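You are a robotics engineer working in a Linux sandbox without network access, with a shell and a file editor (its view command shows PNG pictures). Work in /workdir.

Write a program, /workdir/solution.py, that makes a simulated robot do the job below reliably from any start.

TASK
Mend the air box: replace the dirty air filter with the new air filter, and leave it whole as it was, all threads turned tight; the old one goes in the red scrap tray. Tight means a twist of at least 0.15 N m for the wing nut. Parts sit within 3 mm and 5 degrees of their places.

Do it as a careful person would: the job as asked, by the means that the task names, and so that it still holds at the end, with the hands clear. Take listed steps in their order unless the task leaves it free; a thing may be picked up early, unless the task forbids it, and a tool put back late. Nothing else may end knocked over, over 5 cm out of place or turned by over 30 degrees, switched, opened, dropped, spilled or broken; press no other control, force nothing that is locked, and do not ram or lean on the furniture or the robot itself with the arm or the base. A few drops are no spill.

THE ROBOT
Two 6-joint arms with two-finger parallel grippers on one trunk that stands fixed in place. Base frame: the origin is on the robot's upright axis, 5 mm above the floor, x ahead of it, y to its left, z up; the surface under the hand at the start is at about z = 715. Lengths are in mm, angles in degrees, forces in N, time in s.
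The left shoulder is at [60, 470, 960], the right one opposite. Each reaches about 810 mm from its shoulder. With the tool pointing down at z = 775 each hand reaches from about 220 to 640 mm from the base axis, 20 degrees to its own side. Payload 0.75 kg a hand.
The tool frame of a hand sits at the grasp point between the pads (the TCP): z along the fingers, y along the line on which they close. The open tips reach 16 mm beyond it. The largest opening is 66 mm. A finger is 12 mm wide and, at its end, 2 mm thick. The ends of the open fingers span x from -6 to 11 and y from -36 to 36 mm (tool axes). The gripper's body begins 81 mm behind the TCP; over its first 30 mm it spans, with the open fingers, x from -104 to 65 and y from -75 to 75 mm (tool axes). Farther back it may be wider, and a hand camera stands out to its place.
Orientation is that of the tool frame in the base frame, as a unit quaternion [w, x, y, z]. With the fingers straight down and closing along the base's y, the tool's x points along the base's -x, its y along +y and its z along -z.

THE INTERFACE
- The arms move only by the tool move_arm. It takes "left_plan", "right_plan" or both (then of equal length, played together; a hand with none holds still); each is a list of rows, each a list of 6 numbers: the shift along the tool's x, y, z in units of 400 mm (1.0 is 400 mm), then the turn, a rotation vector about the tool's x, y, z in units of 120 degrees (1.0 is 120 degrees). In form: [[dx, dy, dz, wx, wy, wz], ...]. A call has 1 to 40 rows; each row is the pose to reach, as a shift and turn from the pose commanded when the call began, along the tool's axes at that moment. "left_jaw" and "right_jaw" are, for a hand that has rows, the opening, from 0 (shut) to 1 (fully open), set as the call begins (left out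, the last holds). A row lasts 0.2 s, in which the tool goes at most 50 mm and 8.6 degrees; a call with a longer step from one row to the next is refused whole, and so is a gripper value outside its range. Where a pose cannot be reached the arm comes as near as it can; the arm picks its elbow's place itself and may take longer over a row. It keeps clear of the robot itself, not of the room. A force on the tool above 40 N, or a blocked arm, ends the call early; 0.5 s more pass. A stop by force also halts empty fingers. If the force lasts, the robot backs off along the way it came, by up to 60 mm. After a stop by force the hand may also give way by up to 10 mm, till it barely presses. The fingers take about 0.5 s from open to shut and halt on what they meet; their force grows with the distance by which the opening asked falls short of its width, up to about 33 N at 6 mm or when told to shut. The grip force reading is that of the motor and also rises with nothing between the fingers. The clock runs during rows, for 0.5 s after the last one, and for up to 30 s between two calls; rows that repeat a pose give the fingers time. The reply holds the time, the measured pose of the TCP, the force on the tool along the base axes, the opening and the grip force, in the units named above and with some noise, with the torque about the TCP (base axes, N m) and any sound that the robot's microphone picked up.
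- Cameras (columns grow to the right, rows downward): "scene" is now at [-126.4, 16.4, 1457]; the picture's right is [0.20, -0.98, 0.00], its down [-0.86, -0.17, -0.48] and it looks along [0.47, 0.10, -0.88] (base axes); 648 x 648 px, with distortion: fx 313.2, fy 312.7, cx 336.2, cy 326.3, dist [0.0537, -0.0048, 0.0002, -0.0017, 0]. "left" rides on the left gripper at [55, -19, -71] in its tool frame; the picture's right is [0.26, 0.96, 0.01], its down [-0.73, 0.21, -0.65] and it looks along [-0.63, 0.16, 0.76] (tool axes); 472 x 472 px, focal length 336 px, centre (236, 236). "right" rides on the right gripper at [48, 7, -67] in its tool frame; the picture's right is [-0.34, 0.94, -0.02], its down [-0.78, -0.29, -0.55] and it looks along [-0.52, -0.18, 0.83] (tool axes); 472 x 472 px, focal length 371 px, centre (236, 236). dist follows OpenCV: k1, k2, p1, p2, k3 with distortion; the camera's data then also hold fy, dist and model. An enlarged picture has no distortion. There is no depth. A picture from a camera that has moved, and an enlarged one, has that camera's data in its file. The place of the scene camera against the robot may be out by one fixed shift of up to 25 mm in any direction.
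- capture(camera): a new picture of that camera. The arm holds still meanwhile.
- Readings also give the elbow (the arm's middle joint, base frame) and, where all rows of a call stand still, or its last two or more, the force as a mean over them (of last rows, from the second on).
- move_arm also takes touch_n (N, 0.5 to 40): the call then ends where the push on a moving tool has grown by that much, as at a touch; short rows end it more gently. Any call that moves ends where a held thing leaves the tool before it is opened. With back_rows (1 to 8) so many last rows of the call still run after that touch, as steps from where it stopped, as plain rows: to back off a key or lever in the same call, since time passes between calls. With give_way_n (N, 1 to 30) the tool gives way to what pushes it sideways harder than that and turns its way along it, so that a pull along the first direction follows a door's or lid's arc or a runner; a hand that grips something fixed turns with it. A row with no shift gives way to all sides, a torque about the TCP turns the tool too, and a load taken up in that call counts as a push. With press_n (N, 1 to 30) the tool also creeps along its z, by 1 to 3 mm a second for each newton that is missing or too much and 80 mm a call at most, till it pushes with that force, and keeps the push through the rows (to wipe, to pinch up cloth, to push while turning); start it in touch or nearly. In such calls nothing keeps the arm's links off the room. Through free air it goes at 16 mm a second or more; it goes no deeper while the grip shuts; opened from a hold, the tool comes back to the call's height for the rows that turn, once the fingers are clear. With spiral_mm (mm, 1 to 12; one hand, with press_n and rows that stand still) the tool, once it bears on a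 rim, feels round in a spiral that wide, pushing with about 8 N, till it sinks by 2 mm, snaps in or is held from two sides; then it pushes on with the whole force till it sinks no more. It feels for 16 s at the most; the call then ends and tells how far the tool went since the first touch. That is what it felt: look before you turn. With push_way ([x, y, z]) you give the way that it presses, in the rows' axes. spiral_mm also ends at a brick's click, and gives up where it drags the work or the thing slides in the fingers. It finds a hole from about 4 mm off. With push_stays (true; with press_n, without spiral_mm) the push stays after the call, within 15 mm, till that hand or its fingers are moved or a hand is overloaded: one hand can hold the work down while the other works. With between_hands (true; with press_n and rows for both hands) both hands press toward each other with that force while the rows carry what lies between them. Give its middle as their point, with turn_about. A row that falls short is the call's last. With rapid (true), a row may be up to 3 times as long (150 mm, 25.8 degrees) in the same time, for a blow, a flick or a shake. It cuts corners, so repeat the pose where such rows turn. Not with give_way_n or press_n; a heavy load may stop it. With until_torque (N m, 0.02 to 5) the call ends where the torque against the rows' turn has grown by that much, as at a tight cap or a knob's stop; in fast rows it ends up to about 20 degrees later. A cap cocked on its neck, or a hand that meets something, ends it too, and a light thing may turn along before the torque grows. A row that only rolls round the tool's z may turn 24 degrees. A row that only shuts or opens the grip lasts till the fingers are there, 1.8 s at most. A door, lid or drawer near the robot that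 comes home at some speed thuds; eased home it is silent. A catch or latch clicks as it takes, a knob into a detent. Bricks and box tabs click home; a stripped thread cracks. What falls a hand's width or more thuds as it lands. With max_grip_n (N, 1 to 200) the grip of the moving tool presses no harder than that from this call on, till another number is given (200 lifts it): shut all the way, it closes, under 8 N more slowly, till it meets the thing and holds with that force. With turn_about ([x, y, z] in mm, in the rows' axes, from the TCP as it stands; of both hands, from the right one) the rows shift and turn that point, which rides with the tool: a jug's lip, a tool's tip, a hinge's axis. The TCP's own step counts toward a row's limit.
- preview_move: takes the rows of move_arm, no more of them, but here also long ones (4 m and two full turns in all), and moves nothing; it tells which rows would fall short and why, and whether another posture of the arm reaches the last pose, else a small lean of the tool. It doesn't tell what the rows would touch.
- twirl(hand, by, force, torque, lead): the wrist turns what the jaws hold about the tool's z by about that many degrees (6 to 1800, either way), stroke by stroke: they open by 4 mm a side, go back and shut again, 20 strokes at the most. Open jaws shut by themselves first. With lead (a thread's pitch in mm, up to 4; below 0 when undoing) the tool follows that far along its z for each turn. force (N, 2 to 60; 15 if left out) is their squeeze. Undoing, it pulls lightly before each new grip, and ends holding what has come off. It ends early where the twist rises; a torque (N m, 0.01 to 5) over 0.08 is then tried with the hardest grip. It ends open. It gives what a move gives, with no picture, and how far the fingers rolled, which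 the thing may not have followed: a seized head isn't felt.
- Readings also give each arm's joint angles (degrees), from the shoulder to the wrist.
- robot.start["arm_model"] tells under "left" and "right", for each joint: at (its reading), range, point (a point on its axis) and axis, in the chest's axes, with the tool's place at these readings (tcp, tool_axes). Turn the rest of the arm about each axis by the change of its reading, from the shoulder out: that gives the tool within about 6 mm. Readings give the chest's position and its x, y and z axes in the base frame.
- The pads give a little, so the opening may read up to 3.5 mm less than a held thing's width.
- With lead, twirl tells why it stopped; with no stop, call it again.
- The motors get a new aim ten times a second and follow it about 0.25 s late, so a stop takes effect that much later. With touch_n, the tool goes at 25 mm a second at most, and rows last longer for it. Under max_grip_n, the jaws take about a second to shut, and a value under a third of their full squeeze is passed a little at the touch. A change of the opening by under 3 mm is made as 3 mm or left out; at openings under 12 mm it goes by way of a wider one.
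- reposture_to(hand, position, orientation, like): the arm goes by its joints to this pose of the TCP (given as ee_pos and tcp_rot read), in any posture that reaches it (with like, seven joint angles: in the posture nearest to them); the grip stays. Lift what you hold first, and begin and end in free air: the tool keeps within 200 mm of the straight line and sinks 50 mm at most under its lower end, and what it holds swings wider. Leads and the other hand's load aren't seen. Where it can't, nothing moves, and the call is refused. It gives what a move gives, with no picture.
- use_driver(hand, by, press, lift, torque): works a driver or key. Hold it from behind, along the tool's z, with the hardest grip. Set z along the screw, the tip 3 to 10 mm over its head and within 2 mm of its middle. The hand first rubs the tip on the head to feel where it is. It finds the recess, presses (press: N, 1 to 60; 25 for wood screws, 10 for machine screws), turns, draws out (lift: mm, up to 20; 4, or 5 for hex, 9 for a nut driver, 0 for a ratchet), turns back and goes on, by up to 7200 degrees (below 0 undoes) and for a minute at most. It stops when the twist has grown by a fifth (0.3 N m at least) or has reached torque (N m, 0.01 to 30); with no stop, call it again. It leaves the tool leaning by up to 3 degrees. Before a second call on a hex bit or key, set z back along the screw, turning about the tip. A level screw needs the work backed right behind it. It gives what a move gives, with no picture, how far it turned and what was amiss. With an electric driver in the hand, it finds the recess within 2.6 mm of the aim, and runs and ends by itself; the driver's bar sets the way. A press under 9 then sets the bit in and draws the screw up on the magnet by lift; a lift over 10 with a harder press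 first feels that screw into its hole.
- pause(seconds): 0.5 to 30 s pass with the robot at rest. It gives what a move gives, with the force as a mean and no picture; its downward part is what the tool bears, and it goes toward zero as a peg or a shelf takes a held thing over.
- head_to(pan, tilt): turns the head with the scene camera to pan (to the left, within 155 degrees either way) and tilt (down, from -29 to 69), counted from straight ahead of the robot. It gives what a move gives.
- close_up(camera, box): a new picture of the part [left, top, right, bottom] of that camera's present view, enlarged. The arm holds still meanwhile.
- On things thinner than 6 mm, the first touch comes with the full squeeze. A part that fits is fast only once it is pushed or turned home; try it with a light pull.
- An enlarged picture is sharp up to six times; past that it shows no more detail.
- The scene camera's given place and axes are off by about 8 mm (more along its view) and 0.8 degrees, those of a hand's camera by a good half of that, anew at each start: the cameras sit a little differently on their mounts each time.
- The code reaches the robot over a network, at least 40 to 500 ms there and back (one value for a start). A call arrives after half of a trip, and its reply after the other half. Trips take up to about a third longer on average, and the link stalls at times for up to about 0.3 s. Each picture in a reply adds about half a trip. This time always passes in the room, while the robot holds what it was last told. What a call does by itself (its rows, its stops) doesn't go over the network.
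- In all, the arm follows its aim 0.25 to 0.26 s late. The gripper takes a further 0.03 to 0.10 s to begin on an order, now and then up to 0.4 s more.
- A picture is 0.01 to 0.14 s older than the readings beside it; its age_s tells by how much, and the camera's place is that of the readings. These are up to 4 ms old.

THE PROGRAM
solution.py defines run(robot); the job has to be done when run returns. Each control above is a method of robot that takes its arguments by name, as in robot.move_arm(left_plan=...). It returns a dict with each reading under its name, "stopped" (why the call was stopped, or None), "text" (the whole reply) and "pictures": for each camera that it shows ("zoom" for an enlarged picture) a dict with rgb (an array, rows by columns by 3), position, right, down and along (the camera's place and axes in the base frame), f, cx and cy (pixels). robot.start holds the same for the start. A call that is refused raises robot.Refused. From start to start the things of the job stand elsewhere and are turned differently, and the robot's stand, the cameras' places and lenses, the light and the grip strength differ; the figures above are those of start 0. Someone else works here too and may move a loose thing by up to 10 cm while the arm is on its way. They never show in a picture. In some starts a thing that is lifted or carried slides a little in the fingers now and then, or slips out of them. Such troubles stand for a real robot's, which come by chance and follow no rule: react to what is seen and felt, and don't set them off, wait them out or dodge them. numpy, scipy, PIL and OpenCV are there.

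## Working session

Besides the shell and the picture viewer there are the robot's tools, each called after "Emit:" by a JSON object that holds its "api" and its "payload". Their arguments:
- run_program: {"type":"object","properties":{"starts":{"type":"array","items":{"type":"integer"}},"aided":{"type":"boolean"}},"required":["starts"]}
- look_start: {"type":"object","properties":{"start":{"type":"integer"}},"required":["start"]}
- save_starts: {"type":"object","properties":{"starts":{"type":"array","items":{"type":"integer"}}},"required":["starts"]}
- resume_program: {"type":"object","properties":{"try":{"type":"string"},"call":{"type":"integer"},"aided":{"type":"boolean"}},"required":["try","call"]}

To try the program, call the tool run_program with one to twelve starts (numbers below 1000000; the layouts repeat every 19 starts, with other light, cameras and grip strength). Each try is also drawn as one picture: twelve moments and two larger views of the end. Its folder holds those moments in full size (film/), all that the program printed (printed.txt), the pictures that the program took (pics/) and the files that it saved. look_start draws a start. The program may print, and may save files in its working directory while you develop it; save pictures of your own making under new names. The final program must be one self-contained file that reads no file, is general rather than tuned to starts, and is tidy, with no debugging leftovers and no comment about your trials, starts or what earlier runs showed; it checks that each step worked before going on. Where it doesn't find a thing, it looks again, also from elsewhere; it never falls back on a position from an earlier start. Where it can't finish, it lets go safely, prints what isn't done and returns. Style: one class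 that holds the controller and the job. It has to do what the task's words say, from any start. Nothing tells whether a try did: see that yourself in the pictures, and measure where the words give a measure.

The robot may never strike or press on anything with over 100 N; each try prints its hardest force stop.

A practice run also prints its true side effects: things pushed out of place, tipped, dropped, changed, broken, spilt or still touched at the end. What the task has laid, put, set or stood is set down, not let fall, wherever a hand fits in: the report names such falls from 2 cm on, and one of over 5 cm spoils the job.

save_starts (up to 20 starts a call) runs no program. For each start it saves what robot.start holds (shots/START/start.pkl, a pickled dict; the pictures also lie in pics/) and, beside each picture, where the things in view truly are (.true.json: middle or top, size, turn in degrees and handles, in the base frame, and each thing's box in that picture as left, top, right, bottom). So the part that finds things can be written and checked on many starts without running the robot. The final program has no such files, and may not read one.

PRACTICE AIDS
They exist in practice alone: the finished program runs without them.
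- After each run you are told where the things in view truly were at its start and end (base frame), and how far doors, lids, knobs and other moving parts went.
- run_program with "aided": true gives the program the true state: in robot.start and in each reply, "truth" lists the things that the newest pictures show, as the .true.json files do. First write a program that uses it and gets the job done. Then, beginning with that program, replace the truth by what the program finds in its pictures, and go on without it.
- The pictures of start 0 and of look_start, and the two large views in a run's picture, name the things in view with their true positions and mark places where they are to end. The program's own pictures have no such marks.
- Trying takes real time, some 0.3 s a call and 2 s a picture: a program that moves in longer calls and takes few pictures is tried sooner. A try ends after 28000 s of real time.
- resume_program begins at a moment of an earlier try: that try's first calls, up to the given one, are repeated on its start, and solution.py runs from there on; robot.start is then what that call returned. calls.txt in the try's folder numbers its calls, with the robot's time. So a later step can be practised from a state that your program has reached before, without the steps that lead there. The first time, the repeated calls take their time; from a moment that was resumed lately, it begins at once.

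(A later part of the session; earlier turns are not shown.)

```bash
cd /workdir && sed -n 1,400p src/b_job.py
```

```text
# ---------------------------------------------------------------- the job

FAIR_FIT, GOOD_FIT = 0.45, 0.55
FLAT = [0.01] * 3     # the doubt about a known height and tilt
IMPOSSIBLE = 1e5      # cost of a pose that the arm cannot take
DETOUR = 300          # cost of putting a thing down on its way
PAD_CENTRE = 4.5      # the pads lie this far along the tool's x from the roll axis
WING_SPAN = 30
THREAD = 6            # turns, and mm, from a nut's first bite to its seat
TIGHT = 0.46          # N m as read; covers all friction on top of the twist asked for
ROUGH_TABLE = 720     # the height at which the search begins
DECK_EDGE, DECK_TOP = 185, 835  # the robot's own deck
WING_GRASP = shift(z=20.5) @ turn(z=90) @ DOWN
PROBES = [(0, 0)] * 3 + [(radius * np.cos(angle), radius * np.sin(angle))
                         for radius, count in ((1.6, 6), (3.2, 10)) for angle in np.arange(count) * 2 * np.pi / count]
HAND = np.array([[x, y, z] for z, xs, ys in (  # fingertips, fingers, camera and body, in the tool frame
    (16, (5,), (-30, 30)), (-20, (-12, 18), (-45, 45)), (-55, (70,), (-25, 25)),
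    (-81, (-104, -50, 0, 65), (-75, -25, 25, 75))) for x in xs for y in ys])


def thing(name, model, room, seat=None, **traits):
    """What is known of a thing.

    room: half sizes of the table that it takes up, with the fingers. seat: its pose in the box.
    catch: how far over the seat it stops if it misses. lean: how far the tool may lean there.
    widths: the fingers' opening on it along each of its axes.
    grips, side_grips: the pads' poses on it when it stands and when it has toppled. rests, leanings: how
    it may lie on a level top, and on other things. where: "box", "tray", "table", "hand", "astray" if it
    came to lie elsewhere, or None if it has to be sought. spot: the table room set aside for it.
    failed: the grasps that did not work on it where it lies. undone: how far a nut has been unscrewed.
    """
    return SimpleNamespace(name=name, model=model, room=prism(*room, 10, 0, 0), seat=seat, pose=None, spot=None,
                           failed=[], middle=shift(z=corners(model)[:, 2].max() / 2), **traits)


class AirBoxRepair:
    """The controller and the job. A step raises InterruptedError to be begun anew, RuntimeError to give up."""

    def __init__(self, robot):
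        self.robot = robot
        self.state = dict(robot.start)
        self.arms = [self.new_arm(name) for name in ("left", "right")]
        self.held = self.hold = None  # the thing in the hand and its pose in the tool frame
        self.link = np.eye(4)         # from where the hand reckons the held thing to be to where it is seen
        self.views = []               # of the resting cameras, their poses corrected by the box
        self.overview = self.table = self.tall = None
        self.drawn = np.zeros(6)      # how far the hands have slid and turned the box
        self.box = thing("air box", BASE, (115, 65), where="table")
        self.tray = thing("scrap tray", TRAY, (85, 65), where="table")
        self.cover = thing(
            "cover", COVER + HOLES, (90, 51), shift(z=40), where="box", catch=14, lean=8, widths=(30, 30, 0),
            grips=[shift(z=60)], side_grips=[], rests=[turn()],
            leanings=[turn(x, y) for x in (0, -18, 18, -36, 36) for y in (0, -18, 18)])
        self.old, self.new = self.filters = [thing(
            name, FILTER, (55, 42), shift(z=14), where=where, catch=6, lean=22, widths=(0, 47, 55),
            grips=[shift(z=48) @ turn(y=lean) for lean in (0, -7, 7, -14, 14)],
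            side_grips=[shift(z=27.6) @ turn(x=side) @ shift(z=24) @ turn(y=lean)
                        for side in (90, -90) for lean in (0, -14, 14)],
            rests=[turn(x) for x in (0, 90, -90)],
            leanings=[turn(y=y) @ turn(x) for x in (0, -25, 25, -60, 60, -90, 90) for y in (0, -25, 25)])
            for name, where in (("dirty filter", "box"), ("new filter", "table"))]
        self.nuts = [thing(
            name, NUT, (32, 22), shift(x, 0, 80 + THREAD), where="box", catch=5, lean=8, widths=(WING_SPAN, 13.5, 0),
            grips=[shift(z=4) @ turn(x, y) @ shift(z=14.5) for x, y in ((0, 0), (0, -16), (0, 16), (-15, 0), (15, 0))],
            side_grips=[shift(z=10) @ turn(x=side * angle) @ turn(z=90) @ shift(z=12.5)
                        for side in (1, -1) for angle in range(60, 131, 10)],
            rests=[turn(x) for x in (0, 90, -90, 122, -122)],
            leanings=[turn(x) @ turn(z=roll) for x in (90, -90) for roll in (16, -16)], undone=0)
            for name, x in (("first wing nut", 64), ("second wing nut", -64))]
        self.parts = [*self.filters, self.cover, *self.nuts]
        self.things = [self.box, self.tray, *self.parts]

    # ------------------------------------------------------------ moving an arm

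    def new_arm(self, name):
        """skew: the tool's true turn against its readings. mount: the camera's true pose against its data.

        view: the camera's picture from the arm's rest. out: whether the arm has left its rest.
        command: the pose last commanded. bias: what has been learnt about the joints' lag.
        """
        model = self.state["arm_model"][name]
        chest = shift(*self.state["chest position"])
        shoulder = apply(chest, model["point"][1])
        return SimpleNamespace(name=name, model=model, chest=chest, shoulder=shoulder,
                               tip=frame(model["tcp"], np.transpose(model["tool_axes"])), view=None, out=False,
                               command=None, bias=np.zeros((2, 6)), skew=np.eye(4), mount=np.eye(4))

    def call(self, control, **arguments):
        reply = getattr(self.robot, control)(**arguments)
        self.state.update(reply)
        return reply

    def reading(self, key):
        return self.state[f"{self.arm.name}_{key}"]

    def read_pose(self):
        return frame(self.reading("ee_pos"), Rotation.from_quat(np.roll(self.reading("tcp_rot"), -1)).as_matrix())

    def joints(self):
        return backward(self.arm, self.read_pose(), np.array(self.reading("joint angles"))[JOINTS])

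    def tool(self):
        """Where the tool truly is."""
        return frame(self.reading("ee_pos"), self.arm.skew @ self.read_pose())

    def as_read(self, pose):
        return frame(pose[:3, 3], self.arm.skew.T @ pose)

    def reachable(self, pose, pivot=None):
        pose = within_reach(self.arm, self.as_read(pose), pivot)
        return frame(pose[:3, 3], self.arm.skew @ pose)

    def play(self, rows, **options):
        """Run rows given in mm and degrees, and notice if the held thing gets lost."""
        arm = self.arm
        options[f"{arm.name}_plan"] = (np.array(rows) / [400, 400, 400, 120, 120, 120]).tolist()
        stopped = self.call("move_arm", **options)["stopped"]
        arm.command = arm.command @ shift(*rows[-1][:3]) @ turn(*rows[-1][3:])
        if stopped:
            arm.command = forward(arm, self.joints() + STOP_LAG)[0]
        if self.held and (self.reading("opening") < 2 or "left the tool" in (stopped or "")):
            lost, self.held = self.held, None
            lost.pose, lost.where = self.tool() @ self.hold, None
            raise InterruptedError(f"the {lost.name} slipped out of the fingers")
        return stopped

    def command(self, poses):
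        """Send the arm's aim through these poses."""
        aims = [self.arm.command]
        for pose in poses:
            step = inv(aims[-1]) @ pose
            count = int(max(norm(step[:3, 3]) / 48, norm(turn_of(step)) / 8)) + 1
            aims += [blend(aims[-1], pose, part) for part in np.arange(1, count + 1) / count]
        for first in range(1, len(aims), 22):
            rows = inv(self.arm.command) @ np.array(aims[first:first + 22])
            stopped = self.play([np.r_[row[:3, 3], turn_of(row)] for row in rows])
            if stopped:
                raise InterruptedError(f"the arm was stopped: {stopped}")

    def move(self, goal, pace=30, learn=False):
        """Move the tool, aiming each joint ahead by its lag. In free air it can learn from the miss."""
        arm, course = self.arm, [self.joints()]
        for pose in path(arm, self.read_pose(), within_reach(arm, self.as_read(goal)), pace):
            course.append(backward(arm, pose, course[-1]))
        slack = [0.02, 0.025, 0.04, 0.06, 0.06, 0.1]
        ways = np.sign(course[-1] - course[0]) * (abs(course[-1] - course[0]) > slack)
        last, aims = course[0], []
        for angles in course[1:]:
            moving = abs(angles - last) > slack
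            ways, last = np.where(moving, np.sign(angles - last), ways), np.where(moving, angles, last)
            if not aims:
                aims.append(course[0] + lag(arm, angles, ways))
            aims.append(angles + lag(arm, angles, ways))
        self.command([forward(arm, angles)[0] for angles in aims + aims[-1:]])
        if learn and not self.strained():
            arm.bias += np.clip(course[-1] - self.joints(), -0.6, 0.6) * np.where([ways < 0, ways > 0], 0.45, 0.2)

    def strained(self):
        """Whether the tool meets more force than the joints' friction explains."""
        force = self.reading("wrist_force")
        return force[2] > 13 or norm(force) > 30

    def settle(self, goal, tolerance=1.0, pace=10):
        """Correct the tool's pose till it is at the goal, or just clear of what it comes to bear on."""
        goal = self.reachable(goal)
        for _ in range(8):
            miss = inv(goal) @ self.tool()
            if max(norm(miss[:3, 3] * [1, 1, 0.6]), norm(turn_of(miss))) < tolerance:
                return
            self.move(goal, pace, learn=True)
            if self.strained():
                self.move(shift(z=max((self.tool() - goal)[2, 3], 0) + 1) @ goal, pace)
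                return

    def lower(self, goal, press=0):
        """Sink in short stages till press beyond the goal or a touch; returns the height left.

        Friction alone can hold the tool back or read as some newtons, but hardly both at once.
        """
        height = (self.tool() - goal)[2, 3]
        for aim in [*np.linspace(height, -press, int(abs(height + press) / 5) + 2)[1:], -press - 3, -press - 6]:
            if aim < -press and height < 3:
                break
            self.move(shift(z=aim) @ goal, 2.5)
            height, force = (self.tool() - goal)[2, 3], self.reading("wrist_force")[2]
            if force > np.interp(height - aim, (1, 3), (14, 7.5)) or height - aim > 14:
                break
        return height

    def travel(self, goal, pace=30):
        """Go up, across and down, no higher than it takes to clear what lies on the way."""
        start, goal = self.tool(), self.reachable(goal)
        points = np.vstack([HAND[:2], corners(self.held.model, self.hold)]) if self.held else HAND[:2]
        poses, chart = [start] + path(self.arm, start, goal, 25), grown(self.heights(), 15)
        hang = max(pose[2, 3] - apply(pose, points)[:, 2].min() for pose in poses)
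        height = chart[footprint(np.vstack([apply(pose, points) for pose in poses]))].max()
        height += hang + (38 if self.held else 20)
        for pose in poses:
            body = apply(pose, HAND)
            height = max(height, pose[2, 3] + (sample(chart, cells(body)) + 10 - body[:, 2]).max())
        if start[2, 3] < height - 4:
            self.move(shift(z=height - start[2, 3]) @ start, pace / 3)
        self.move(shift(z=max(height - goal[2, 3], 0)) @ goal, pace)

    def ease(self):
        """Aim where the tool is, so that the arm pushes no way."""
        angles = self.joints()
        self.command([forward(self.arm, angles + lag(self.arm, angles, 0))[0]])

    def spin(self, angle, pace=23, **options):
        """Roll the wrist alone; positive is anticlockwise from above."""
        count = int(np.ceil(abs(angle) / pace)) or 1
        stopped = self.play([[0, 0, 0, 0, 0, -angle * k / count] for k in range(1, count + 1)], **options)
        if stopped:
            self.ease()
        return stopped

    def jaws(self, opening):
        self.play([[0.0] * 6], **{f"{self.arm.name}_jaw": opening / 66})

    def roll(self, pose):
        return stance(self.arm, self.as_read(pose))[3]

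    def porch(self):
        """A high pose between the arm's rest and the work."""
        way = self.box.pose[:2, 3] - self.arm.shoulder[:2]
        return shift(*(self.arm.shoulder + [*(380 * way / norm(way)), 70])) @ DOWN

    def rest(self):
        """A pose aside of the work, from which the hand's camera sees the box past the fingertips."""
        shoulder = self.arm.shoulder
        wrist = shoulder + [190, 30 * np.sign(shoulder[1]), 290]
        way = (self.box.pose[:3, 3] if self.overview else [400, 0, ROUGH_TABLE]) - wrist
        heading, slant = np.degrees(np.arctan2([way[1], norm(way[:2])], [way[0], -way[2]]))
        return shift(*wrist) @ turn(z=heading) @ turn(y=12 - slant) @ DOWN @ shift(z=TOOL_LENGTH)

    def stow(self):
        """Take the arm to its rest, out of the scene camera's view and of the other arm's way."""
        arm = self.arm
        if arm.out:
            self.travel(self.porch(), 40)
        if arm.out or not arm.view:
            rest = self.rest()
            self.call("reposture_to", hand=arm.name, position=rest[:3, 3].tolist(),
                      orientation=np.roll(Rotation.from_matrix(rest[:3, :3]).as_quat(), 1).tolist())
            arm.command, arm.out = rest, False
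            self.play([[0.0] * 6] * 4, **({} if self.held else {f"{arm.name}_jaw": 1}))
            arm.view = self.hand_picture()

    def use(self, arm):
        if arm is not self.arm:
            self.stow()
            self.arm = arm
        if not arm.out:
            arm.out, self.views = True, [view for view in self.views if view.camera != arm.name]
            self.move(self.porch(), 40)

    # ------------------------------------------------------------ looking

    def overlook(self):
        """The scene camera's whole view, free of distortion."""
        size = len(self.robot.start["pictures"]["scene"]["rgb"])
        return picture(self.call("close_up", camera="scene", box=[0, 0, size, size])["pictures"]["zoom"], "scene")

    def close_up(self, view, pose, span):
        """A new, enlarged picture around a pose, from a camera that has not moved since this view."""
        whole, size = moved(view.whole, view.fix), len(view.whole.clear)
        half = np.clip(span * whole.focal / norm((pose - whole.pose)[:3, 3]), size / 12, size / 2)
        middle = np.clip(project(whole, pose[:3, 3]), half, size - half)
        reply = self.call("close_up", camera=view.camera, box=np.r_[middle - half, middle + half].astype(int).tolist())
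        return moved(picture(reply["pictures"]["zoom"], view.camera, view.whole), view.fix)

    def hand_picture(self, mask=True):
        name = self.arm.name
        pic = picture(self.call("capture", camera=name)["pictures"][name], name)
        pic.pose = self.tool() @ self.arm.mount @ inv(self.read_pose()) @ pic.pose
        if mask:
            hide(pic, fingers(self.reading("opening")), self.tool())
        return pic

    def registered(self, view, known):
        """A resting camera's view with its pose corrected by the box; the scene camera tells where the box stands."""
        better = view
        for span, step in ((140, 5), (20, 2)):
            pic = self.screen(self.close_up(better, self.box.pose @ shift(z=35), 120 + span), self.box, self.box.pose)
            doubt = [8, 8, 2, 0.5, 0.5, 6] if view.camera in known else [8, 8, 8, step, step, 6]
            seen, quality = match([pic], self.model_of(self.box), turned(self.box.pose, 6, 3), span, step, doubt, 8)
            if quality < FAIR_FIT:
                return view
            ray = (seen - pic.pose)[:3, 3]
            if view.camera == "scene":
                self.note(self.box, level(shift(*ray * (self.box.pose - seen)[2, 3] / ray[2]) @ seen))
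            aim = Rotation.align_vectors((self.box.pose - pic.pose)[:3, 3], ray)[0].as_rotvec(degrees=True)
            better = moved(better, nudged(np.eye(4), np.r_[0, 0, 0, aim], pic.pose[:3, 3]))
        self.views.append(moved(view.whole, self.box.pose @ inv(seen) @ pic.fix))
        return self.views[-1]

    def step_back(self):
        """Rest the arms, so that all three cameras see the box."""
        self.stow()
        known, self.views = [view.camera for view in self.views], []
        self.overview = self.registered(self.overview, known)
        for arm in self.arms:
            arm.view = self.registered(arm.view, known)
        if not self.views:
            self.lose(self.box)

    @staticmethod
    def lose(item):
        item.where = None
        raise InterruptedError(f"the {item.name} is not where it was")

    def model_of(self, item):
        """A thing as it looks now: the box with what is on it, and a filter that is no redder than the tray."""
        if item.model is FILTER and self.table is not None and apart(item.pose, self.tray.pose) < 130:
            return [(points, None if cue is None else CONTRAST, layer) for points, cue, layer in FILTER]
        if item is not self.box:
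            return item.model
        shut = self.cover.where in ("box", None)
        model = BASE + placed(self.cover.model, self.cover.seat, cue=self.cover.where) * shut
        if any(part.where == "box" for part in self.filters) and not shut:
            model += placed(FILTER, self.new.seat, cue=False)  # it has too much play to go by
        for nut in self.nuts:
            model += placed(NUT[:1] if nut.where == "box" else stud(8 if shut else 29), nut.seat @ shift(z=-THREAD))
        return model

    def screen(self, pic, item, pose):
        """Leave out of a picture the things that stand between the camera and a thing at this pose."""
        place, line = footprint([pose[:3, 3]]), footprint([pose[:3, 3], pic.pose[:3, 3]])
        for other in self.things:
            if other is not item and other.where in ("table", "tray", "astray"):
                hollow = other is self.tray or other is self.box and self.cover.where != "box"
                model = BASE if other is self.box and hollow else self.model_of(other)
                for points, _, _ in placed(model, other.pose):
                    top, patch = points[points[:, 2] > points[:, 2].max() - 1], footprint(points)
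                    if top[0, 2] > pose[2, 3] + 12 and (patch & line).any():
                        mouth = silhouette(pic, 0.9 * top + 0.1 * top.mean(0)) & (hollow and (patch & place).any())
                        pic.clear[silhouette(pic, points) & ~mouth] = 0
        return pic

    def note(self, item, pose):
        """Keep a thing's pose; what is on the box goes with the box."""
        item.pose = pose
        for part in self.parts:
            if item is self.box and part.where == "box":
                twist = yaw_of(inv(pose) @ part.pose) if part.model is NUT and part.pose is not None else 0
                part.pose = pose @ part.seat @ turn(z=twist)

    def sight(self, item, span=8, spin=6, tilt=2.0, pic=None):
        """Find a thing near its known pose with the hand's camera.

        The things stand level, so a small tilt in the picture is the hand's own.
        """
        pic = pic or self.hand_picture()
        step = min(1.5 + span / 12, 2.5 if item.model is NUT else 6)
        rises = (0, -18, 18) if item is self.box and span > 40 else (0,)
        turns = turned(item.pose, spin, 15 if item.model is NUT else 6)
        guesses = [shift(z=rise) @ pose for rise in rises for pose in turns]
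        pose, quality = match([pic], self.model_of(item), guesses, span, step, [6, 6, 3 + span / 8, tilt, tilt, 6])
        if quality < GOOD_FIT:
            return False
        if tilt >= 1 and tilt_of(pose) < (10 if item is self.box else 3.5):
            change = np.r_[0, 0, 0, -lean_of(pose)]
            pose, pic.pose = (nudged(seen, change, self.tool()[:3, 3]) for seen in (pose, pic.pose))
            self.arm.skew = nudged(self.arm.skew, change)
        self.note(item, pose)
        return True

    def expect(self, item, span=8, spin=6, tilt=2.0):
        """Sight a thing, further afield if it has been moved."""
        pic = self.hand_picture()
        for other in self.parts:
            if other is not item and other.model is item.model and other.where:
                length, width, height = corners(other.model).max(0)
                hide(pic, [(prism(length + 8, width + 8, 5, 0, height), None, 0)], other.pose)
        if not (self.sight(item, span, spin, tilt, pic) or self.sight(item, 120, 90, tilt, pic)):
            self.lose(item)
        return pic

    def sight_hold(self):
        """See how the held thing sits in the fingers; tells whether it could be made out."""
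        pics = [moved(self.hand_picture(), inv(self.tool()))]
        self.held.pose = self.tool() @ self.hold
        model = self.model_of(self.held)
        hold, quality = match(pics, model, turned(self.hold, 20, 5), 4, 1.5, [3, 1, 3, 0.3, 2, 4])
        if quality < 0.7:
            slides = [shift(z=sink) @ turn(y=tip) @ turn(z=twist) @ self.hold
                      for sink in range(-4, 17, 4) for tip in range(-24, 25, 8) for twist in (-10, 0, 10)]
            hold, quality = match(pics, model, [hold] + slides, 8, 2, [4, 1, 4, 0.5, 5, 5])
        if quality >= GOOD_FIT:
            self.hold = hold
        return quality >= GOOD_FIT

    def watch(self, view, guess):
        """Where a resting camera sees the held part against the box, or None."""
        item, tool, hand = self.held, guess @ inv(self.hold), fingers(self.reading("opening"))
        pic = self.close_up(view, *((guess, 80) if item.model is NUT else (self.box.pose @ shift(z=50), 145)))
```

```bash
cd /workdir && sed -n 400,800p src/b_job.py
```

```text
        pic = self.close_up(view, *((guess, 80) if item.model is NUT else (self.box.pose @ shift(z=50), 145)))
        hide(pic, PALM, tool)
        around = self.screen(moved(pic, np.eye(4)), self.box, self.box.pose)
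        hide(around, placed(item.model, self.hold) + hand, tool)
        box, quality = fit([around], self.model_of(self.box), self.box.pose, [4, 4, *FLAT, 3])
        if quality < FAIR_FIT:
            return None
        self.box.where = "table"
        if item.model is NUT:
            return self.watch_nut(pic, guess, box, placed(hand, inv(self.hold)))
        hide(pic, hand, tool)
        if item.model is FILTER:
            self.screen(pic, item, guess)
        seen, quality = match([pic], item.model, [guess], 12, 2, [4, 4, 0.01, 2, 2, 3])
        return self.box.pose @ inv(box) @ seen if quality > GOOD_FIT else None

    def watch_nut(self, pic, guess, box, hand):
        """Find the held nut by the fingertips round it, then by itself, and place it against its very stud."""
        both = NUT + [(points, cue, layer + 10) for points, cue, layer in hand]
        rough = match([pic], both, [guess], 12, 2, [4, 4, *FLAT, 1])[0]
        hide(pic, min(hand[:2], hand[2:], key=lambda finger: norm(corners(finger, rough) - pic.pose[:3, 3])), rough)
        seen, quality = fit([pic], NUT, rough, [1.5, 1.5, *FLAT, 2])
        if quality < GOOD_FIT:
            return None
        hide(pic, both, seen)
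        foot = box @ self.held.seat @ shift(z=-THREAD)
        found, quality = fit([pic], stud(8), foot, [0.5, 0.5, *FLAT, 0.01], (5, 3, 3))
        return self.box.pose @ inv(box) @ (foot @ inv(found) if quality > GOOD_FIT else np.eye(4)) @ seen

    def observe(self):
        """Move the held part's reckoned pose to where the resting cameras' rays meet; tells whether any saw it."""
        reckoned = self.tool() @ self.hold
        guess, self.box.where = self.link @ reckoned, None
        sightings = [(view, seen) for view in self.views for seen in [self.watch(view, guess)] if seen is not None]
        if not self.box.where:
            self.lose(self.box)
        weight, pull, middle = np.diag([0.1, 0.1, 1, 0.2, 0.2, 0.2]), np.zeros(6), (guess @ self.held.middle)[:3, 3]
        for view, seen in sightings:
            ray = middle - view.pose[:3, 3]
            along = np.outer(ray, ray) / (ray @ ray)
            trust = block_diag(6 * (np.eye(3) - along), 0.5 * np.eye(3) + 4 * along)
            weight += trust
            pull += trust @ np.r_[(seen @ self.held.middle)[:3, 3] - middle, turn_of(seen @ inv(guess))]
        self.link = nudged(guess, np.linalg.solve(weight, pull), middle) @ inv(reckoned)
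        return bool(sightings)

    def view_box(self, span=15, spin=6):
        """Look at the whole box from over one of its ends."""
        views = [self.reachable(self.box.pose @ turn(z=yaw) @ shift(z=190) @ DOWN @ shift(x=35), self.box.pose[:3, 3])
                 for yaw in (0, 180)]
        self.travel(min(views, key=lambda view: abs(self.roll(view))))
        return self.expect(self.box, span, spin)

    def spot(self, item, pic, guesses, span, step):
        """Search a picture for a thing that stands on the table, and check the likely places in enlargements."""
        model, best = self.model_of(item), (None, GOOD_FIT)
        doubt = [8, 8, 12 if self.box.pose is None else 0.05, 0.1, 0.1, 8]
        for guess in search([pic], model, guesses, span, step):
            found = match([self.close_up(pic, guess @ shift(z=30), 150)], model, turned(guess, 12, 6), 25, 3, doubt)
            best = max(best, found, key=lambda result: result[1])
            if best[1] > 0.72:
                break
        if best[0] is not None:
            self.note(item, level(best[0]))
        return best[0] is not None

    def survey(self):
        """With the arms aside, find the things and the free table."""
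        for arm in self.arms:
            self.arm = arm
            self.stow()

        def spotted(item):
            table_z = ROUGH_TABLE if self.box.pose is None else self.box.pose[2, 3]
            guesses = [shift(470, y, table_z) @ turn(z=yaw) for y in (-270, 270) for yaw in range(0, 180, 10)]
            return self.spot(item, self.overview, guesses, 270, 8)

        for pan, tilt in ((0, 55), (25, 48), (-25, 48)):
            self.call("head_to", pan=pan, tilt=tilt)
            self.overview = self.overlook()
            missing = [item.name for item in (self.box, self.new, self.tray) if not spotted(item)]
            if not missing:
                break
        else:
            raise RuntimeError(f"cannot find the {' and the '.join(missing)}")
        self.chart_table()
        seen = self.box.pose
        self.note(self.box, shift(z=max(ROUGH_TABLE - seen[2, 3], 0)) @ seen)  # too high is safe, too low is not
        for arm in sorted(self.arms, key=lambda each: -norm(each.shoulder - seen[:3, 3])):
            self.calibrate(arm, yaw_of(seen))
        self.stow()
        found = self.box.pose
        self.spot(self.box, self.close_up(self.overview, seen, 200), [seen], 30, 6)
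        if apart(self.box.pose, seen) > 10:
            raise InterruptedError("the air box has been moved")
        change = shift(*(found - seen)[:3, 3])
        self.overview = moved(self.overview, change)
        for item in (self.box, self.new, self.tray):
            self.note(item, change @ item.pose)
        hide(self.overview.whole, DECK, inv(change))
        self.chart_table()
        return True

    def calibrate(self, arm, box_yaw):
        """Place the hand's camera by the fingertips in its picture, and level and align the hand by the box."""
        self.use(arm)
        bearing, pics = stance(arm, self.box.pose @ DOWN)[1], []
        for roll in (70, 0, -70):
            view = shift(*self.box.pose[:3, 3]) @ turn(z=bearing + roll) @ shift(z=175) @ DOWN @ shift(x=50)
            self.travel(self.reachable(view, self.box.pose[:3, 3]))
            pics.append(self.hand_picture(mask=False))
        expected = inv(pics[-1].pose) @ self.tool()
        seen, quality = match([moved(pic, inv(pic.pose)) for pic in pics], fingers(self.reading("opening")),
                              [shift(z=depth) @ expected for depth in range(-18, 19, 2)], 15, 1,
                              [5, 5, 5, 0.005, 0.005, 1.5], 8)
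        if quality > FAIR_FIT:
            arm.mount = inv(seen) @ expected @ arm.mount
        self.view_box(span=50, spin=12)
        change = np.r_[0, 0, 0, 0, 0, wrap(box_yaw - yaw_of(self.box.pose))]
        arm.skew = nudged(arm.skew, change)
        self.note(self.box, nudged(self.box.pose, change, self.tool()[:3, 3]))

    def seek(self, item):
        """The pose of a part that was let go, dropped or moved: sought where it was last, and ever further around."""
        model = self.model_of(item)
        size, step = (80, 2.5) if item.model is NUT else (130, 6)
        floor = shift(*(item.pose @ item.middle)[:2, 3], self.box.pose[2, 3]) @ turn(z=yaw_of(item.pose))
        twins = [other.pose for other in self.parts if other.model is item.model and other.where]

        def examine(place, *searching):
            """The best pose at a place. The views may disagree a little, so each also judges it alone."""
            pics = [self.screen(self.close_up(view, place, size), item, place) for view in self.views]
            pose, quality = match(pics, model, *searching, 8)
            alone = [fit([pic], model, pose, [2] * 6, (12, 8, 5, 3))[1] for pic in pics]
            return pose, max(quality, np.median(alone) - 0.12)

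        def lying(attitudes):
            return [pose for attitude in attitudes for pose in turned(floor, 84, 12) @ resting(item.model, attitude)]

        near = [shift(z=-drop) @ pose for drop in (0, 4, 8) for pose in turned(item.pose, 84 * (item.model is NUT), 12)]
        best = examine(item.pose, near, 12, 2, [5] * 6)
        for span, rises in ((130, [0]), (75, range(0, 81, 10 if item.model is NUT else 16)), (330, [0])):
            if best[1] > 0.65:
                break
            pics = [self.close_up(view, floor, span + size - 40) for view in self.views]
            guesses = [floor] if item.model is NUT else lying(item.leanings if len(rises) > 1 else item.rests)
            guesses = [shift(z=rise) @ guess for rise in rises for guess in guesses]
            for place in search(pics, LUMP if item.model is NUT else model, guesses, span, step):
                if best[1] <= 0.65 and all(apart(place, twin) > 20 for twin in twins):
                    ways = [shift(*((place - pose) @ item.middle)[:3, 3]) @ pose
                            for pose in lying(item.rests + item.leanings)]
                    found = examine(place, [place] + ways, 3 * step, 0.6 * step, [5, 5, 5, 8, 8, 8])
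                    best = max(best, found, key=lambda result: result[1])
        if best[1] < GOOD_FIT:
            raise RuntimeError(f"cannot find the {item.name}")
        return best[0]

    def find(self, item):
        """Find a thing with the arms aside, and note where it rests."""
        item.where = None
        if item.seat is None:
            self.stow()
            if not any(self.spot(item, self.close_up(view, item.pose, span + 100), turned(item.pose, 80, 10), span, 6)
                       for span in (130, 300) for view in (self.overview, *self.views)):
                raise RuntimeError(f"cannot find the {item.name}")
            item.where = "table"
            return
        self.step_back()
        item.pose, item.where = self.seek(item), "astray"
        error, in_tray = inv(self.box.pose @ item.seat) @ item.pose, inv(self.tray.pose) @ item.pose @ item.middle
        if item.model is NUT:
            seated = norm(error[:2, 3]) < 3 and error[2, 3] < 2.5 and tilt_of(error) < 15
        else:
            seated = norm(error[:3, 3]) < 3.3 and max(tilt_of(error), abs(wrap(yaw_of(error), 180))) < 3.3
        if seated:
            item.where = "box"
        elif (abs(in_tray[:3, 3]) < [75, 55, 43]).all():
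            item.where = "tray"

    # ------------------------------------------------------------ planning

    def chart_table(self):
        """Chart the bare table: the smooth area that the things stand on, and what the box hides or shades of it."""
        pic = self.overview
        pixels = project(pic, np.dstack([GRID, np.full(GRID.shape[:2], self.box.pose[2, 3])]))

        def behind(item, margin=50):
            shapes = [silhouette(pic, part[0]) for part in placed(self.model_of(item), item.pose)]
            hidden = sample(np.float32(np.any(shapes, axis=0)), pixels) > 0.5
            return grown(hidden, 20) + grown(footprint(apply(item.pose, item.room)), margin) > 0

        shades = np.dstack([sample(pic.planes[cue], pixels) for cue in (LIGHT, RED, BLUE)])
        shades = cv2.GaussianBlur(shades, (0, 0), 0.8)
        smooth = cv2.morphologyEx(shades, cv2.MORPH_GRADIENT, np.ones((3, 3))).max(2) < 0.13
        smooth &= GRID[..., 0] > DECK_EDGE + 70  # the deck hides what is nearer
        standing = (self.box, self.tray, self.new)
        between = smooth & footprint(np.vstack([apply(item.pose, item.room) for item in standing]))
        between &= ~np.any([behind(item, 0) for item in standing], axis=0)
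        smooth &= (shades - np.median(shades[between], axis=0) < [0.33, 0.2, 0.2]).all(2)
        labels = cv2.connectedComponents(np.uint8(smooth), connectivity=4)[1]
        bare = np.isin(labels, np.flatnonzero(np.bincount(labels[between & smooth]) > 25))
        box_room, filter_room = (apply(item.pose, item.room)[:, :2] for item in (self.box, self.new))
        hull = footprint(np.vstack([GRID[bare], box_room, filter_room]))
        self.table = bare | hull & (behind(self.box) | (grown(footprint(filter_room), 25) > 0))
        unknown = ~(self.table | behind(self.tray) | behind(self.new)) & (np.cumsum(bare, 1) > 0)
        self.tall = grown(grown(~unknown, 30) == 0, 30) > 0

    def heights(self, planning=False):
        """A chart of how high things reach; for planning, with large strange things and the cover once parked."""
        table_z = self.box.pose[2, 3]
        chart = np.where(self.table, table_z, table_z + 45)
        chart[GRID[..., 0] <= DECK_EDGE] = DECK_TOP
        if planning:
            chart[self.tall] = table_z + 180
        for item in self.things:
            poses = [item.pose] * (item.where not in (None, "hand"))
            for pose in poses + [item.spot] * (planning and item is self.cover and item.spot is not None):
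                for points, _, _ in placed(self.model_of(item), pose):
                    chart = np.maximum(chart, footprint(points) * points[:, 2].max())
        return np.float32(chart)

    def grasps(self, grips):
        """Each arm with each tool pose that puts the pads on one of these grips."""
        tools = [grip @ turn(z=flip) @ DOWN @ shift(x=-PAD_CENTRE) for grip in grips for flip in (0, 180)]
        return list(itertools.product(self.arms, tools))

    @staticmethod
    def strain(arm, tools, heights, most_lean, most_excess):
        """What each tool pose costs in stretch, roll, lean and nearness to other things."""
        axes = arm.skew[:3, :3].T @ tools[:, :3, :3]
        wrists = tools[:, :3, 3] - TOOL_LENGTH * axes[:, :, 2] - arm.shoulder
        excess = np.maximum(norm(wrists + [0, 0, 20], axis=1) - EASY_REACH,
                            norm(wrists, axis=1) + 3 - full_reach(wrists))
        rolls = abs(wrap(np.degrees(np.arctan2(axes[:, 1, 0] + axes[:, 0, 1], axes[:, 0, 0] - axes[:, 1, 1])
                                    - np.arctan2(-wrists[:, 1], -wrists[:, 0]))))
        straight = (axes[:, :, 2] * wrists).sum(1) / norm(wrists, axis=1) > 0.65
        points = HAND[6:] @ tools[:, :3, :3].transpose(0, 2, 1) + tools[:, None, :3, 3]
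        crowding = np.clip(sample(heights, cells(points)) + 10 - points[..., 2], 0, 25).sum(1)
        leans = np.degrees(np.arccos(np.clip(-tools[:, 2, 2], -1, 1)))
        too_far = excess > most_excess * (norm(tools[:, :3, 3] - arm.shoulder, axis=1) < LEANING_REACH)
        barred = (too_far | (excess < -380) | (rolls > ROLL_LIMIT - 10) | straight
                  | (leans > most_lean) | (leans > 24) & (crowding > 15))
        return (0.5 * np.maximum(excess + 50, 0) + 10 * np.maximum(excess, 0) + 0.05 * rolls + 3 * crowding
                + leans * (3 + leans / 12) + IMPOSSIBLE * barred)

    def free_spots(self, item, near, arms):
        """Poses on the bare table with room for a thing and about within these arms' reach, and their costs."""
        free = self.table.copy()
        for other in self.things:
            lying = other.where in ("table", "astray")
            reserved = other.spot is not None and not (other.model is item.model is FILTER)
            for pose in ([other.pose] * lying + [other.spot] * reserved) * (other is not item):
                free &= ~footprint(apply(pose, other.room))
        clearance = cv2.distanceTransform(np.uint8(free), cv2.DIST_L2, 3) * CELL
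        places = GRID[::2, ::2]
        distance = np.max([norm(places - arm.shoulder[:2], axis=2) for arm in arms], axis=0)
        found = [] if item.spot is None else [(150, *item.spot[:2, 3], yaw_of(item.spot))]
        for yaw in range(0, 180, 15):
            rim = np.int32(np.round(apply(turn(z=yaw), item.room)[:, :2] / CELL) + 24)
            shape = cv2.fillConvexPoly(np.zeros((49, 49), np.uint8), cv2.convexHull(rim), 1)
            margin = cv2.erode(clearance, shape)[::2, ::2]
            cost = (0.2 * norm(places - near[:2, 3], axis=2) + 2 * np.maximum(30 - margin, 0)
                    + 0.3 * np.maximum(distance - 540, 0))
            usable = (margin > 0) & (distance < EASY_REACH + 3.5 * (item.lean - 8))
            found += [(price, *place, yaw) for price, place in zip(cost[usable], places[usable])]
        found = sorted(found)[:1500]
        poses = [shift(x, y, self.box.pose[2, 3]) @ turn(z=yaw + flip) for _, x, y, yaw in found for flip in (0, 180)]
        return np.reshape(poses, (-1, 4, 4)), np.repeat([entry[0] for entry in found], 2)

    def route(self, item, where):
        """The arm, grasp and goal that take a thing to a place, or to the table for another grasp to go on from.

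        Returns these and the kind of place of that goal.
        """
        heights = grown(self.heights(planning=True), 15)

        def costs(options, poses, most_lean=62, most_excess=0):
            return np.array([self.strain(arm, np.array(poses) @ grasp, heights, most_lean, most_excess)
                             for arm, grasp in options])

        source = self.tool() @ self.hold if item is self.held else item.pose
        toppled = bool(tilt_of(source) > 48)
        if item is self.held:
            starts, taking = [(self.arm, inv(self.hold))], np.zeros((1, 1))
        else:
            starts = self.grasps(item.grips + item.side_grips * toppled)
            taking = costs(starts, [source], 50, 0 if item.where == "box" else 110)
            taking += [[2 * DETOUR * sum(np.allclose(grasp, other) for other in item.failed)] for _, grasp in starts]

        def cheapest(kind, poses, extra, *limits):
            swings = np.degrees(np.arccos(np.clip(np.array(poses)[:, :3, 0] @ source[:3, 0], -1, 1)))
            total = taking + costs(starts, poses, *limits) + 0.1 * swings + extra
            if not total.size or total.min() >= cost:
                return plan, cost
            start, goal = np.unravel_index(total.argmin(), total.shape)
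            return (*starts[start], poses[goal], kind), total.min()

        plan, cost, near, arms = None, IMPOSSIBLE, source, [starts[taking.argmin()][0]]
        onward, giving = self.grasps(item.grips), None
        if where != "table":
            goals, extra = self.goals(item, where)
            limits = (35, 110) if where == "tray" else (item.lean, 5 * (item is self.held))
            toward = (self.overview.pose - goals[0])[:2, 3]
            facing = np.array([toward / norm(toward) @ (np.array(goals) @ grasp)[:, :2, :2] for _, grasp in starts])
            hiding = 40 - 40 * abs(facing).min(2) - 8 * facing[..., 0]  # what the hand hides from the scene camera
            plan, cost = cheapest(where, goals, extra + hiding, *limits)
            giving = costs(onward, goals, *limits).min(1, keepdims=True) + DETOUR
            near, arms = goals[0], arms + [onward[giving.argmin()][0]]
        if not plan and toppled:
            spots, extra = map(np.concatenate, zip(*(self.free_spots(item, source, [arm]) for arm in self.arms)))
            tipped, lying = (np.vstack([spots @ resting(item.model, turn(tilt)) for tilt in tilts])
                             for tilts in ((30, -30), (90, -90)))
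            plan, cost = cheapest("astray", tipped, np.tile(extra, 2))
            if not plan and item.side_grips and len(spots):
                steep = self.grasps([grip for grip in item.side_grips if item.model is FILTER or tilt_of(grip) < 65])
                righting = costs(steep, tipped).min(1, keepdims=True) + costs(steep, lying, 50)
                plan, cost = cheapest("astray", lying, np.tile(extra, 2) + righting.min(0))
        elif cost > DETOUR and not toppled:
            spots, extra = self.free_spots(item, near, arms)
            further = 0 if giving is None else (giving + costs(onward, spots)).min(0)
            plan, cost = cheapest("table", spots, extra + further)
        if not plan:
            raise RuntimeError(f"there is no way to take the {item.name} to the {where}")
        return plan

    def goals(self, item, where):
        """The poses that a thing may end at in the box or in the tray, and their costs."""
        if where == "box":
            period = 15 if item.model is NUT else 180 if item.model is FILTER else 360
            return [self.box.pose @ item.seat @ turn(z=yaw) for yaw in range(0, 360, period)], 0
        inside = [(x, y, yaw, resting(item.model, rest)) for x in (-15, 0, 15) for y in (-15, 0, 15)
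                  for yaw in range(0, 360, 15) for rest in item.rests
                  if abs(y) + 23 * abs(np.sin(np.radians(yaw))) < 24]
        return ([self.tray.pose @ shift(x, y, 4) @ turn(z=yaw) @ rest for x, y, yaw, rest in inside],
                [abs(x) + 2 * abs(y) + 50 * abs(np.sin(np.radians(yaw))) for x, y, yaw, _ in inside])

    def reserve_spots(self):
        """Set table room aside for all that has to be put down; tells whether the job can be done so."""
        for part in self.parts:
            part.spot = None
        try:
            for part, where in zip(self.parts, ("tray", "box", "table", "table", "table")):
                goal, kind = self.route(part, where)[2:]
                part.spot = goal if kind == "table" else None
        except RuntimeError:
            return False
        return True

    def working_place(self):
        """The nearest place for the box at which the hands can do the job."""
        home = self.box.pose
        blocked = ~self.table & ~footprint(apply(home, self.box.room))
        for move in sorted(itertools.product(range(-150, 151, 10), repeat=2), key=norm):
            pose, margin = shift(*move) @ home, 12 if any(move) else 6
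            if max(min(stretch(arm, pose @ nut.seat) for arm in self.arms) for nut in self.nuts) > EASY_REACH - margin:
                continue
            swept = footprint(np.vstack([apply(each, self.box.room) for each in (home, pose)]))
            if (swept & blocked).any():
                continue
            self.note(self.box, pose)
            workable = self.reserve_spots()
            self.note(self.box, home)
            if workable:
                return pose
        raise RuntimeError("the box cannot be brought within reach")

    # ------------------------------------------------------------ handling

    def close_in(self, item, grasp, gap=66):
        """Bring the open fingers round a thing, looking at it on the way."""
        planned = item.pose
        if self.reading("opening") < 63:
            self.jaws(66)
        view = self.reachable(planned @ grasp @ shift(20, 0, -75), planned[:3, 3])
        self.travel(view)
        self.settle(view, 8, 20)
        self.expect(item, 30, 12)
        if apart(item.pose, planned) > 35 or norm(turn_of(item.pose @ inv(planned))) > 20:
            raise InterruptedError(f"the {item.name} lies otherwise than planned for")
        self.settle(item.pose @ grasp @ shift(z=-36), 3)
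        if gap < 66:
            self.jaws(gap)
        self.expect(item)
        goal = self.reachable(item.pose @ grasp)
        if apart(goal @ shift(z=-27), self.tool()) > 22:
            raise InterruptedError(f"the {item.name} has moved")
        self.settle(goal @ shift(z=-27), 2)
        for depth in (18, 9, 0):
            height = self.lower(goal @ shift(z=-depth))
            if height > (5 if depth else 6):
                item.failed.append(grasp)
                raise InterruptedError(f"the fingers met something at the {item.name}")
        self.settle(shift(z=height * (height > 2.5)) @ goal)

    def holds(self, width):
        return abs(self.reading("opening") - width) < max(4, width / 6)

    def grip(self, width):
        self.jaws(0)
        return self.holds(width)
```

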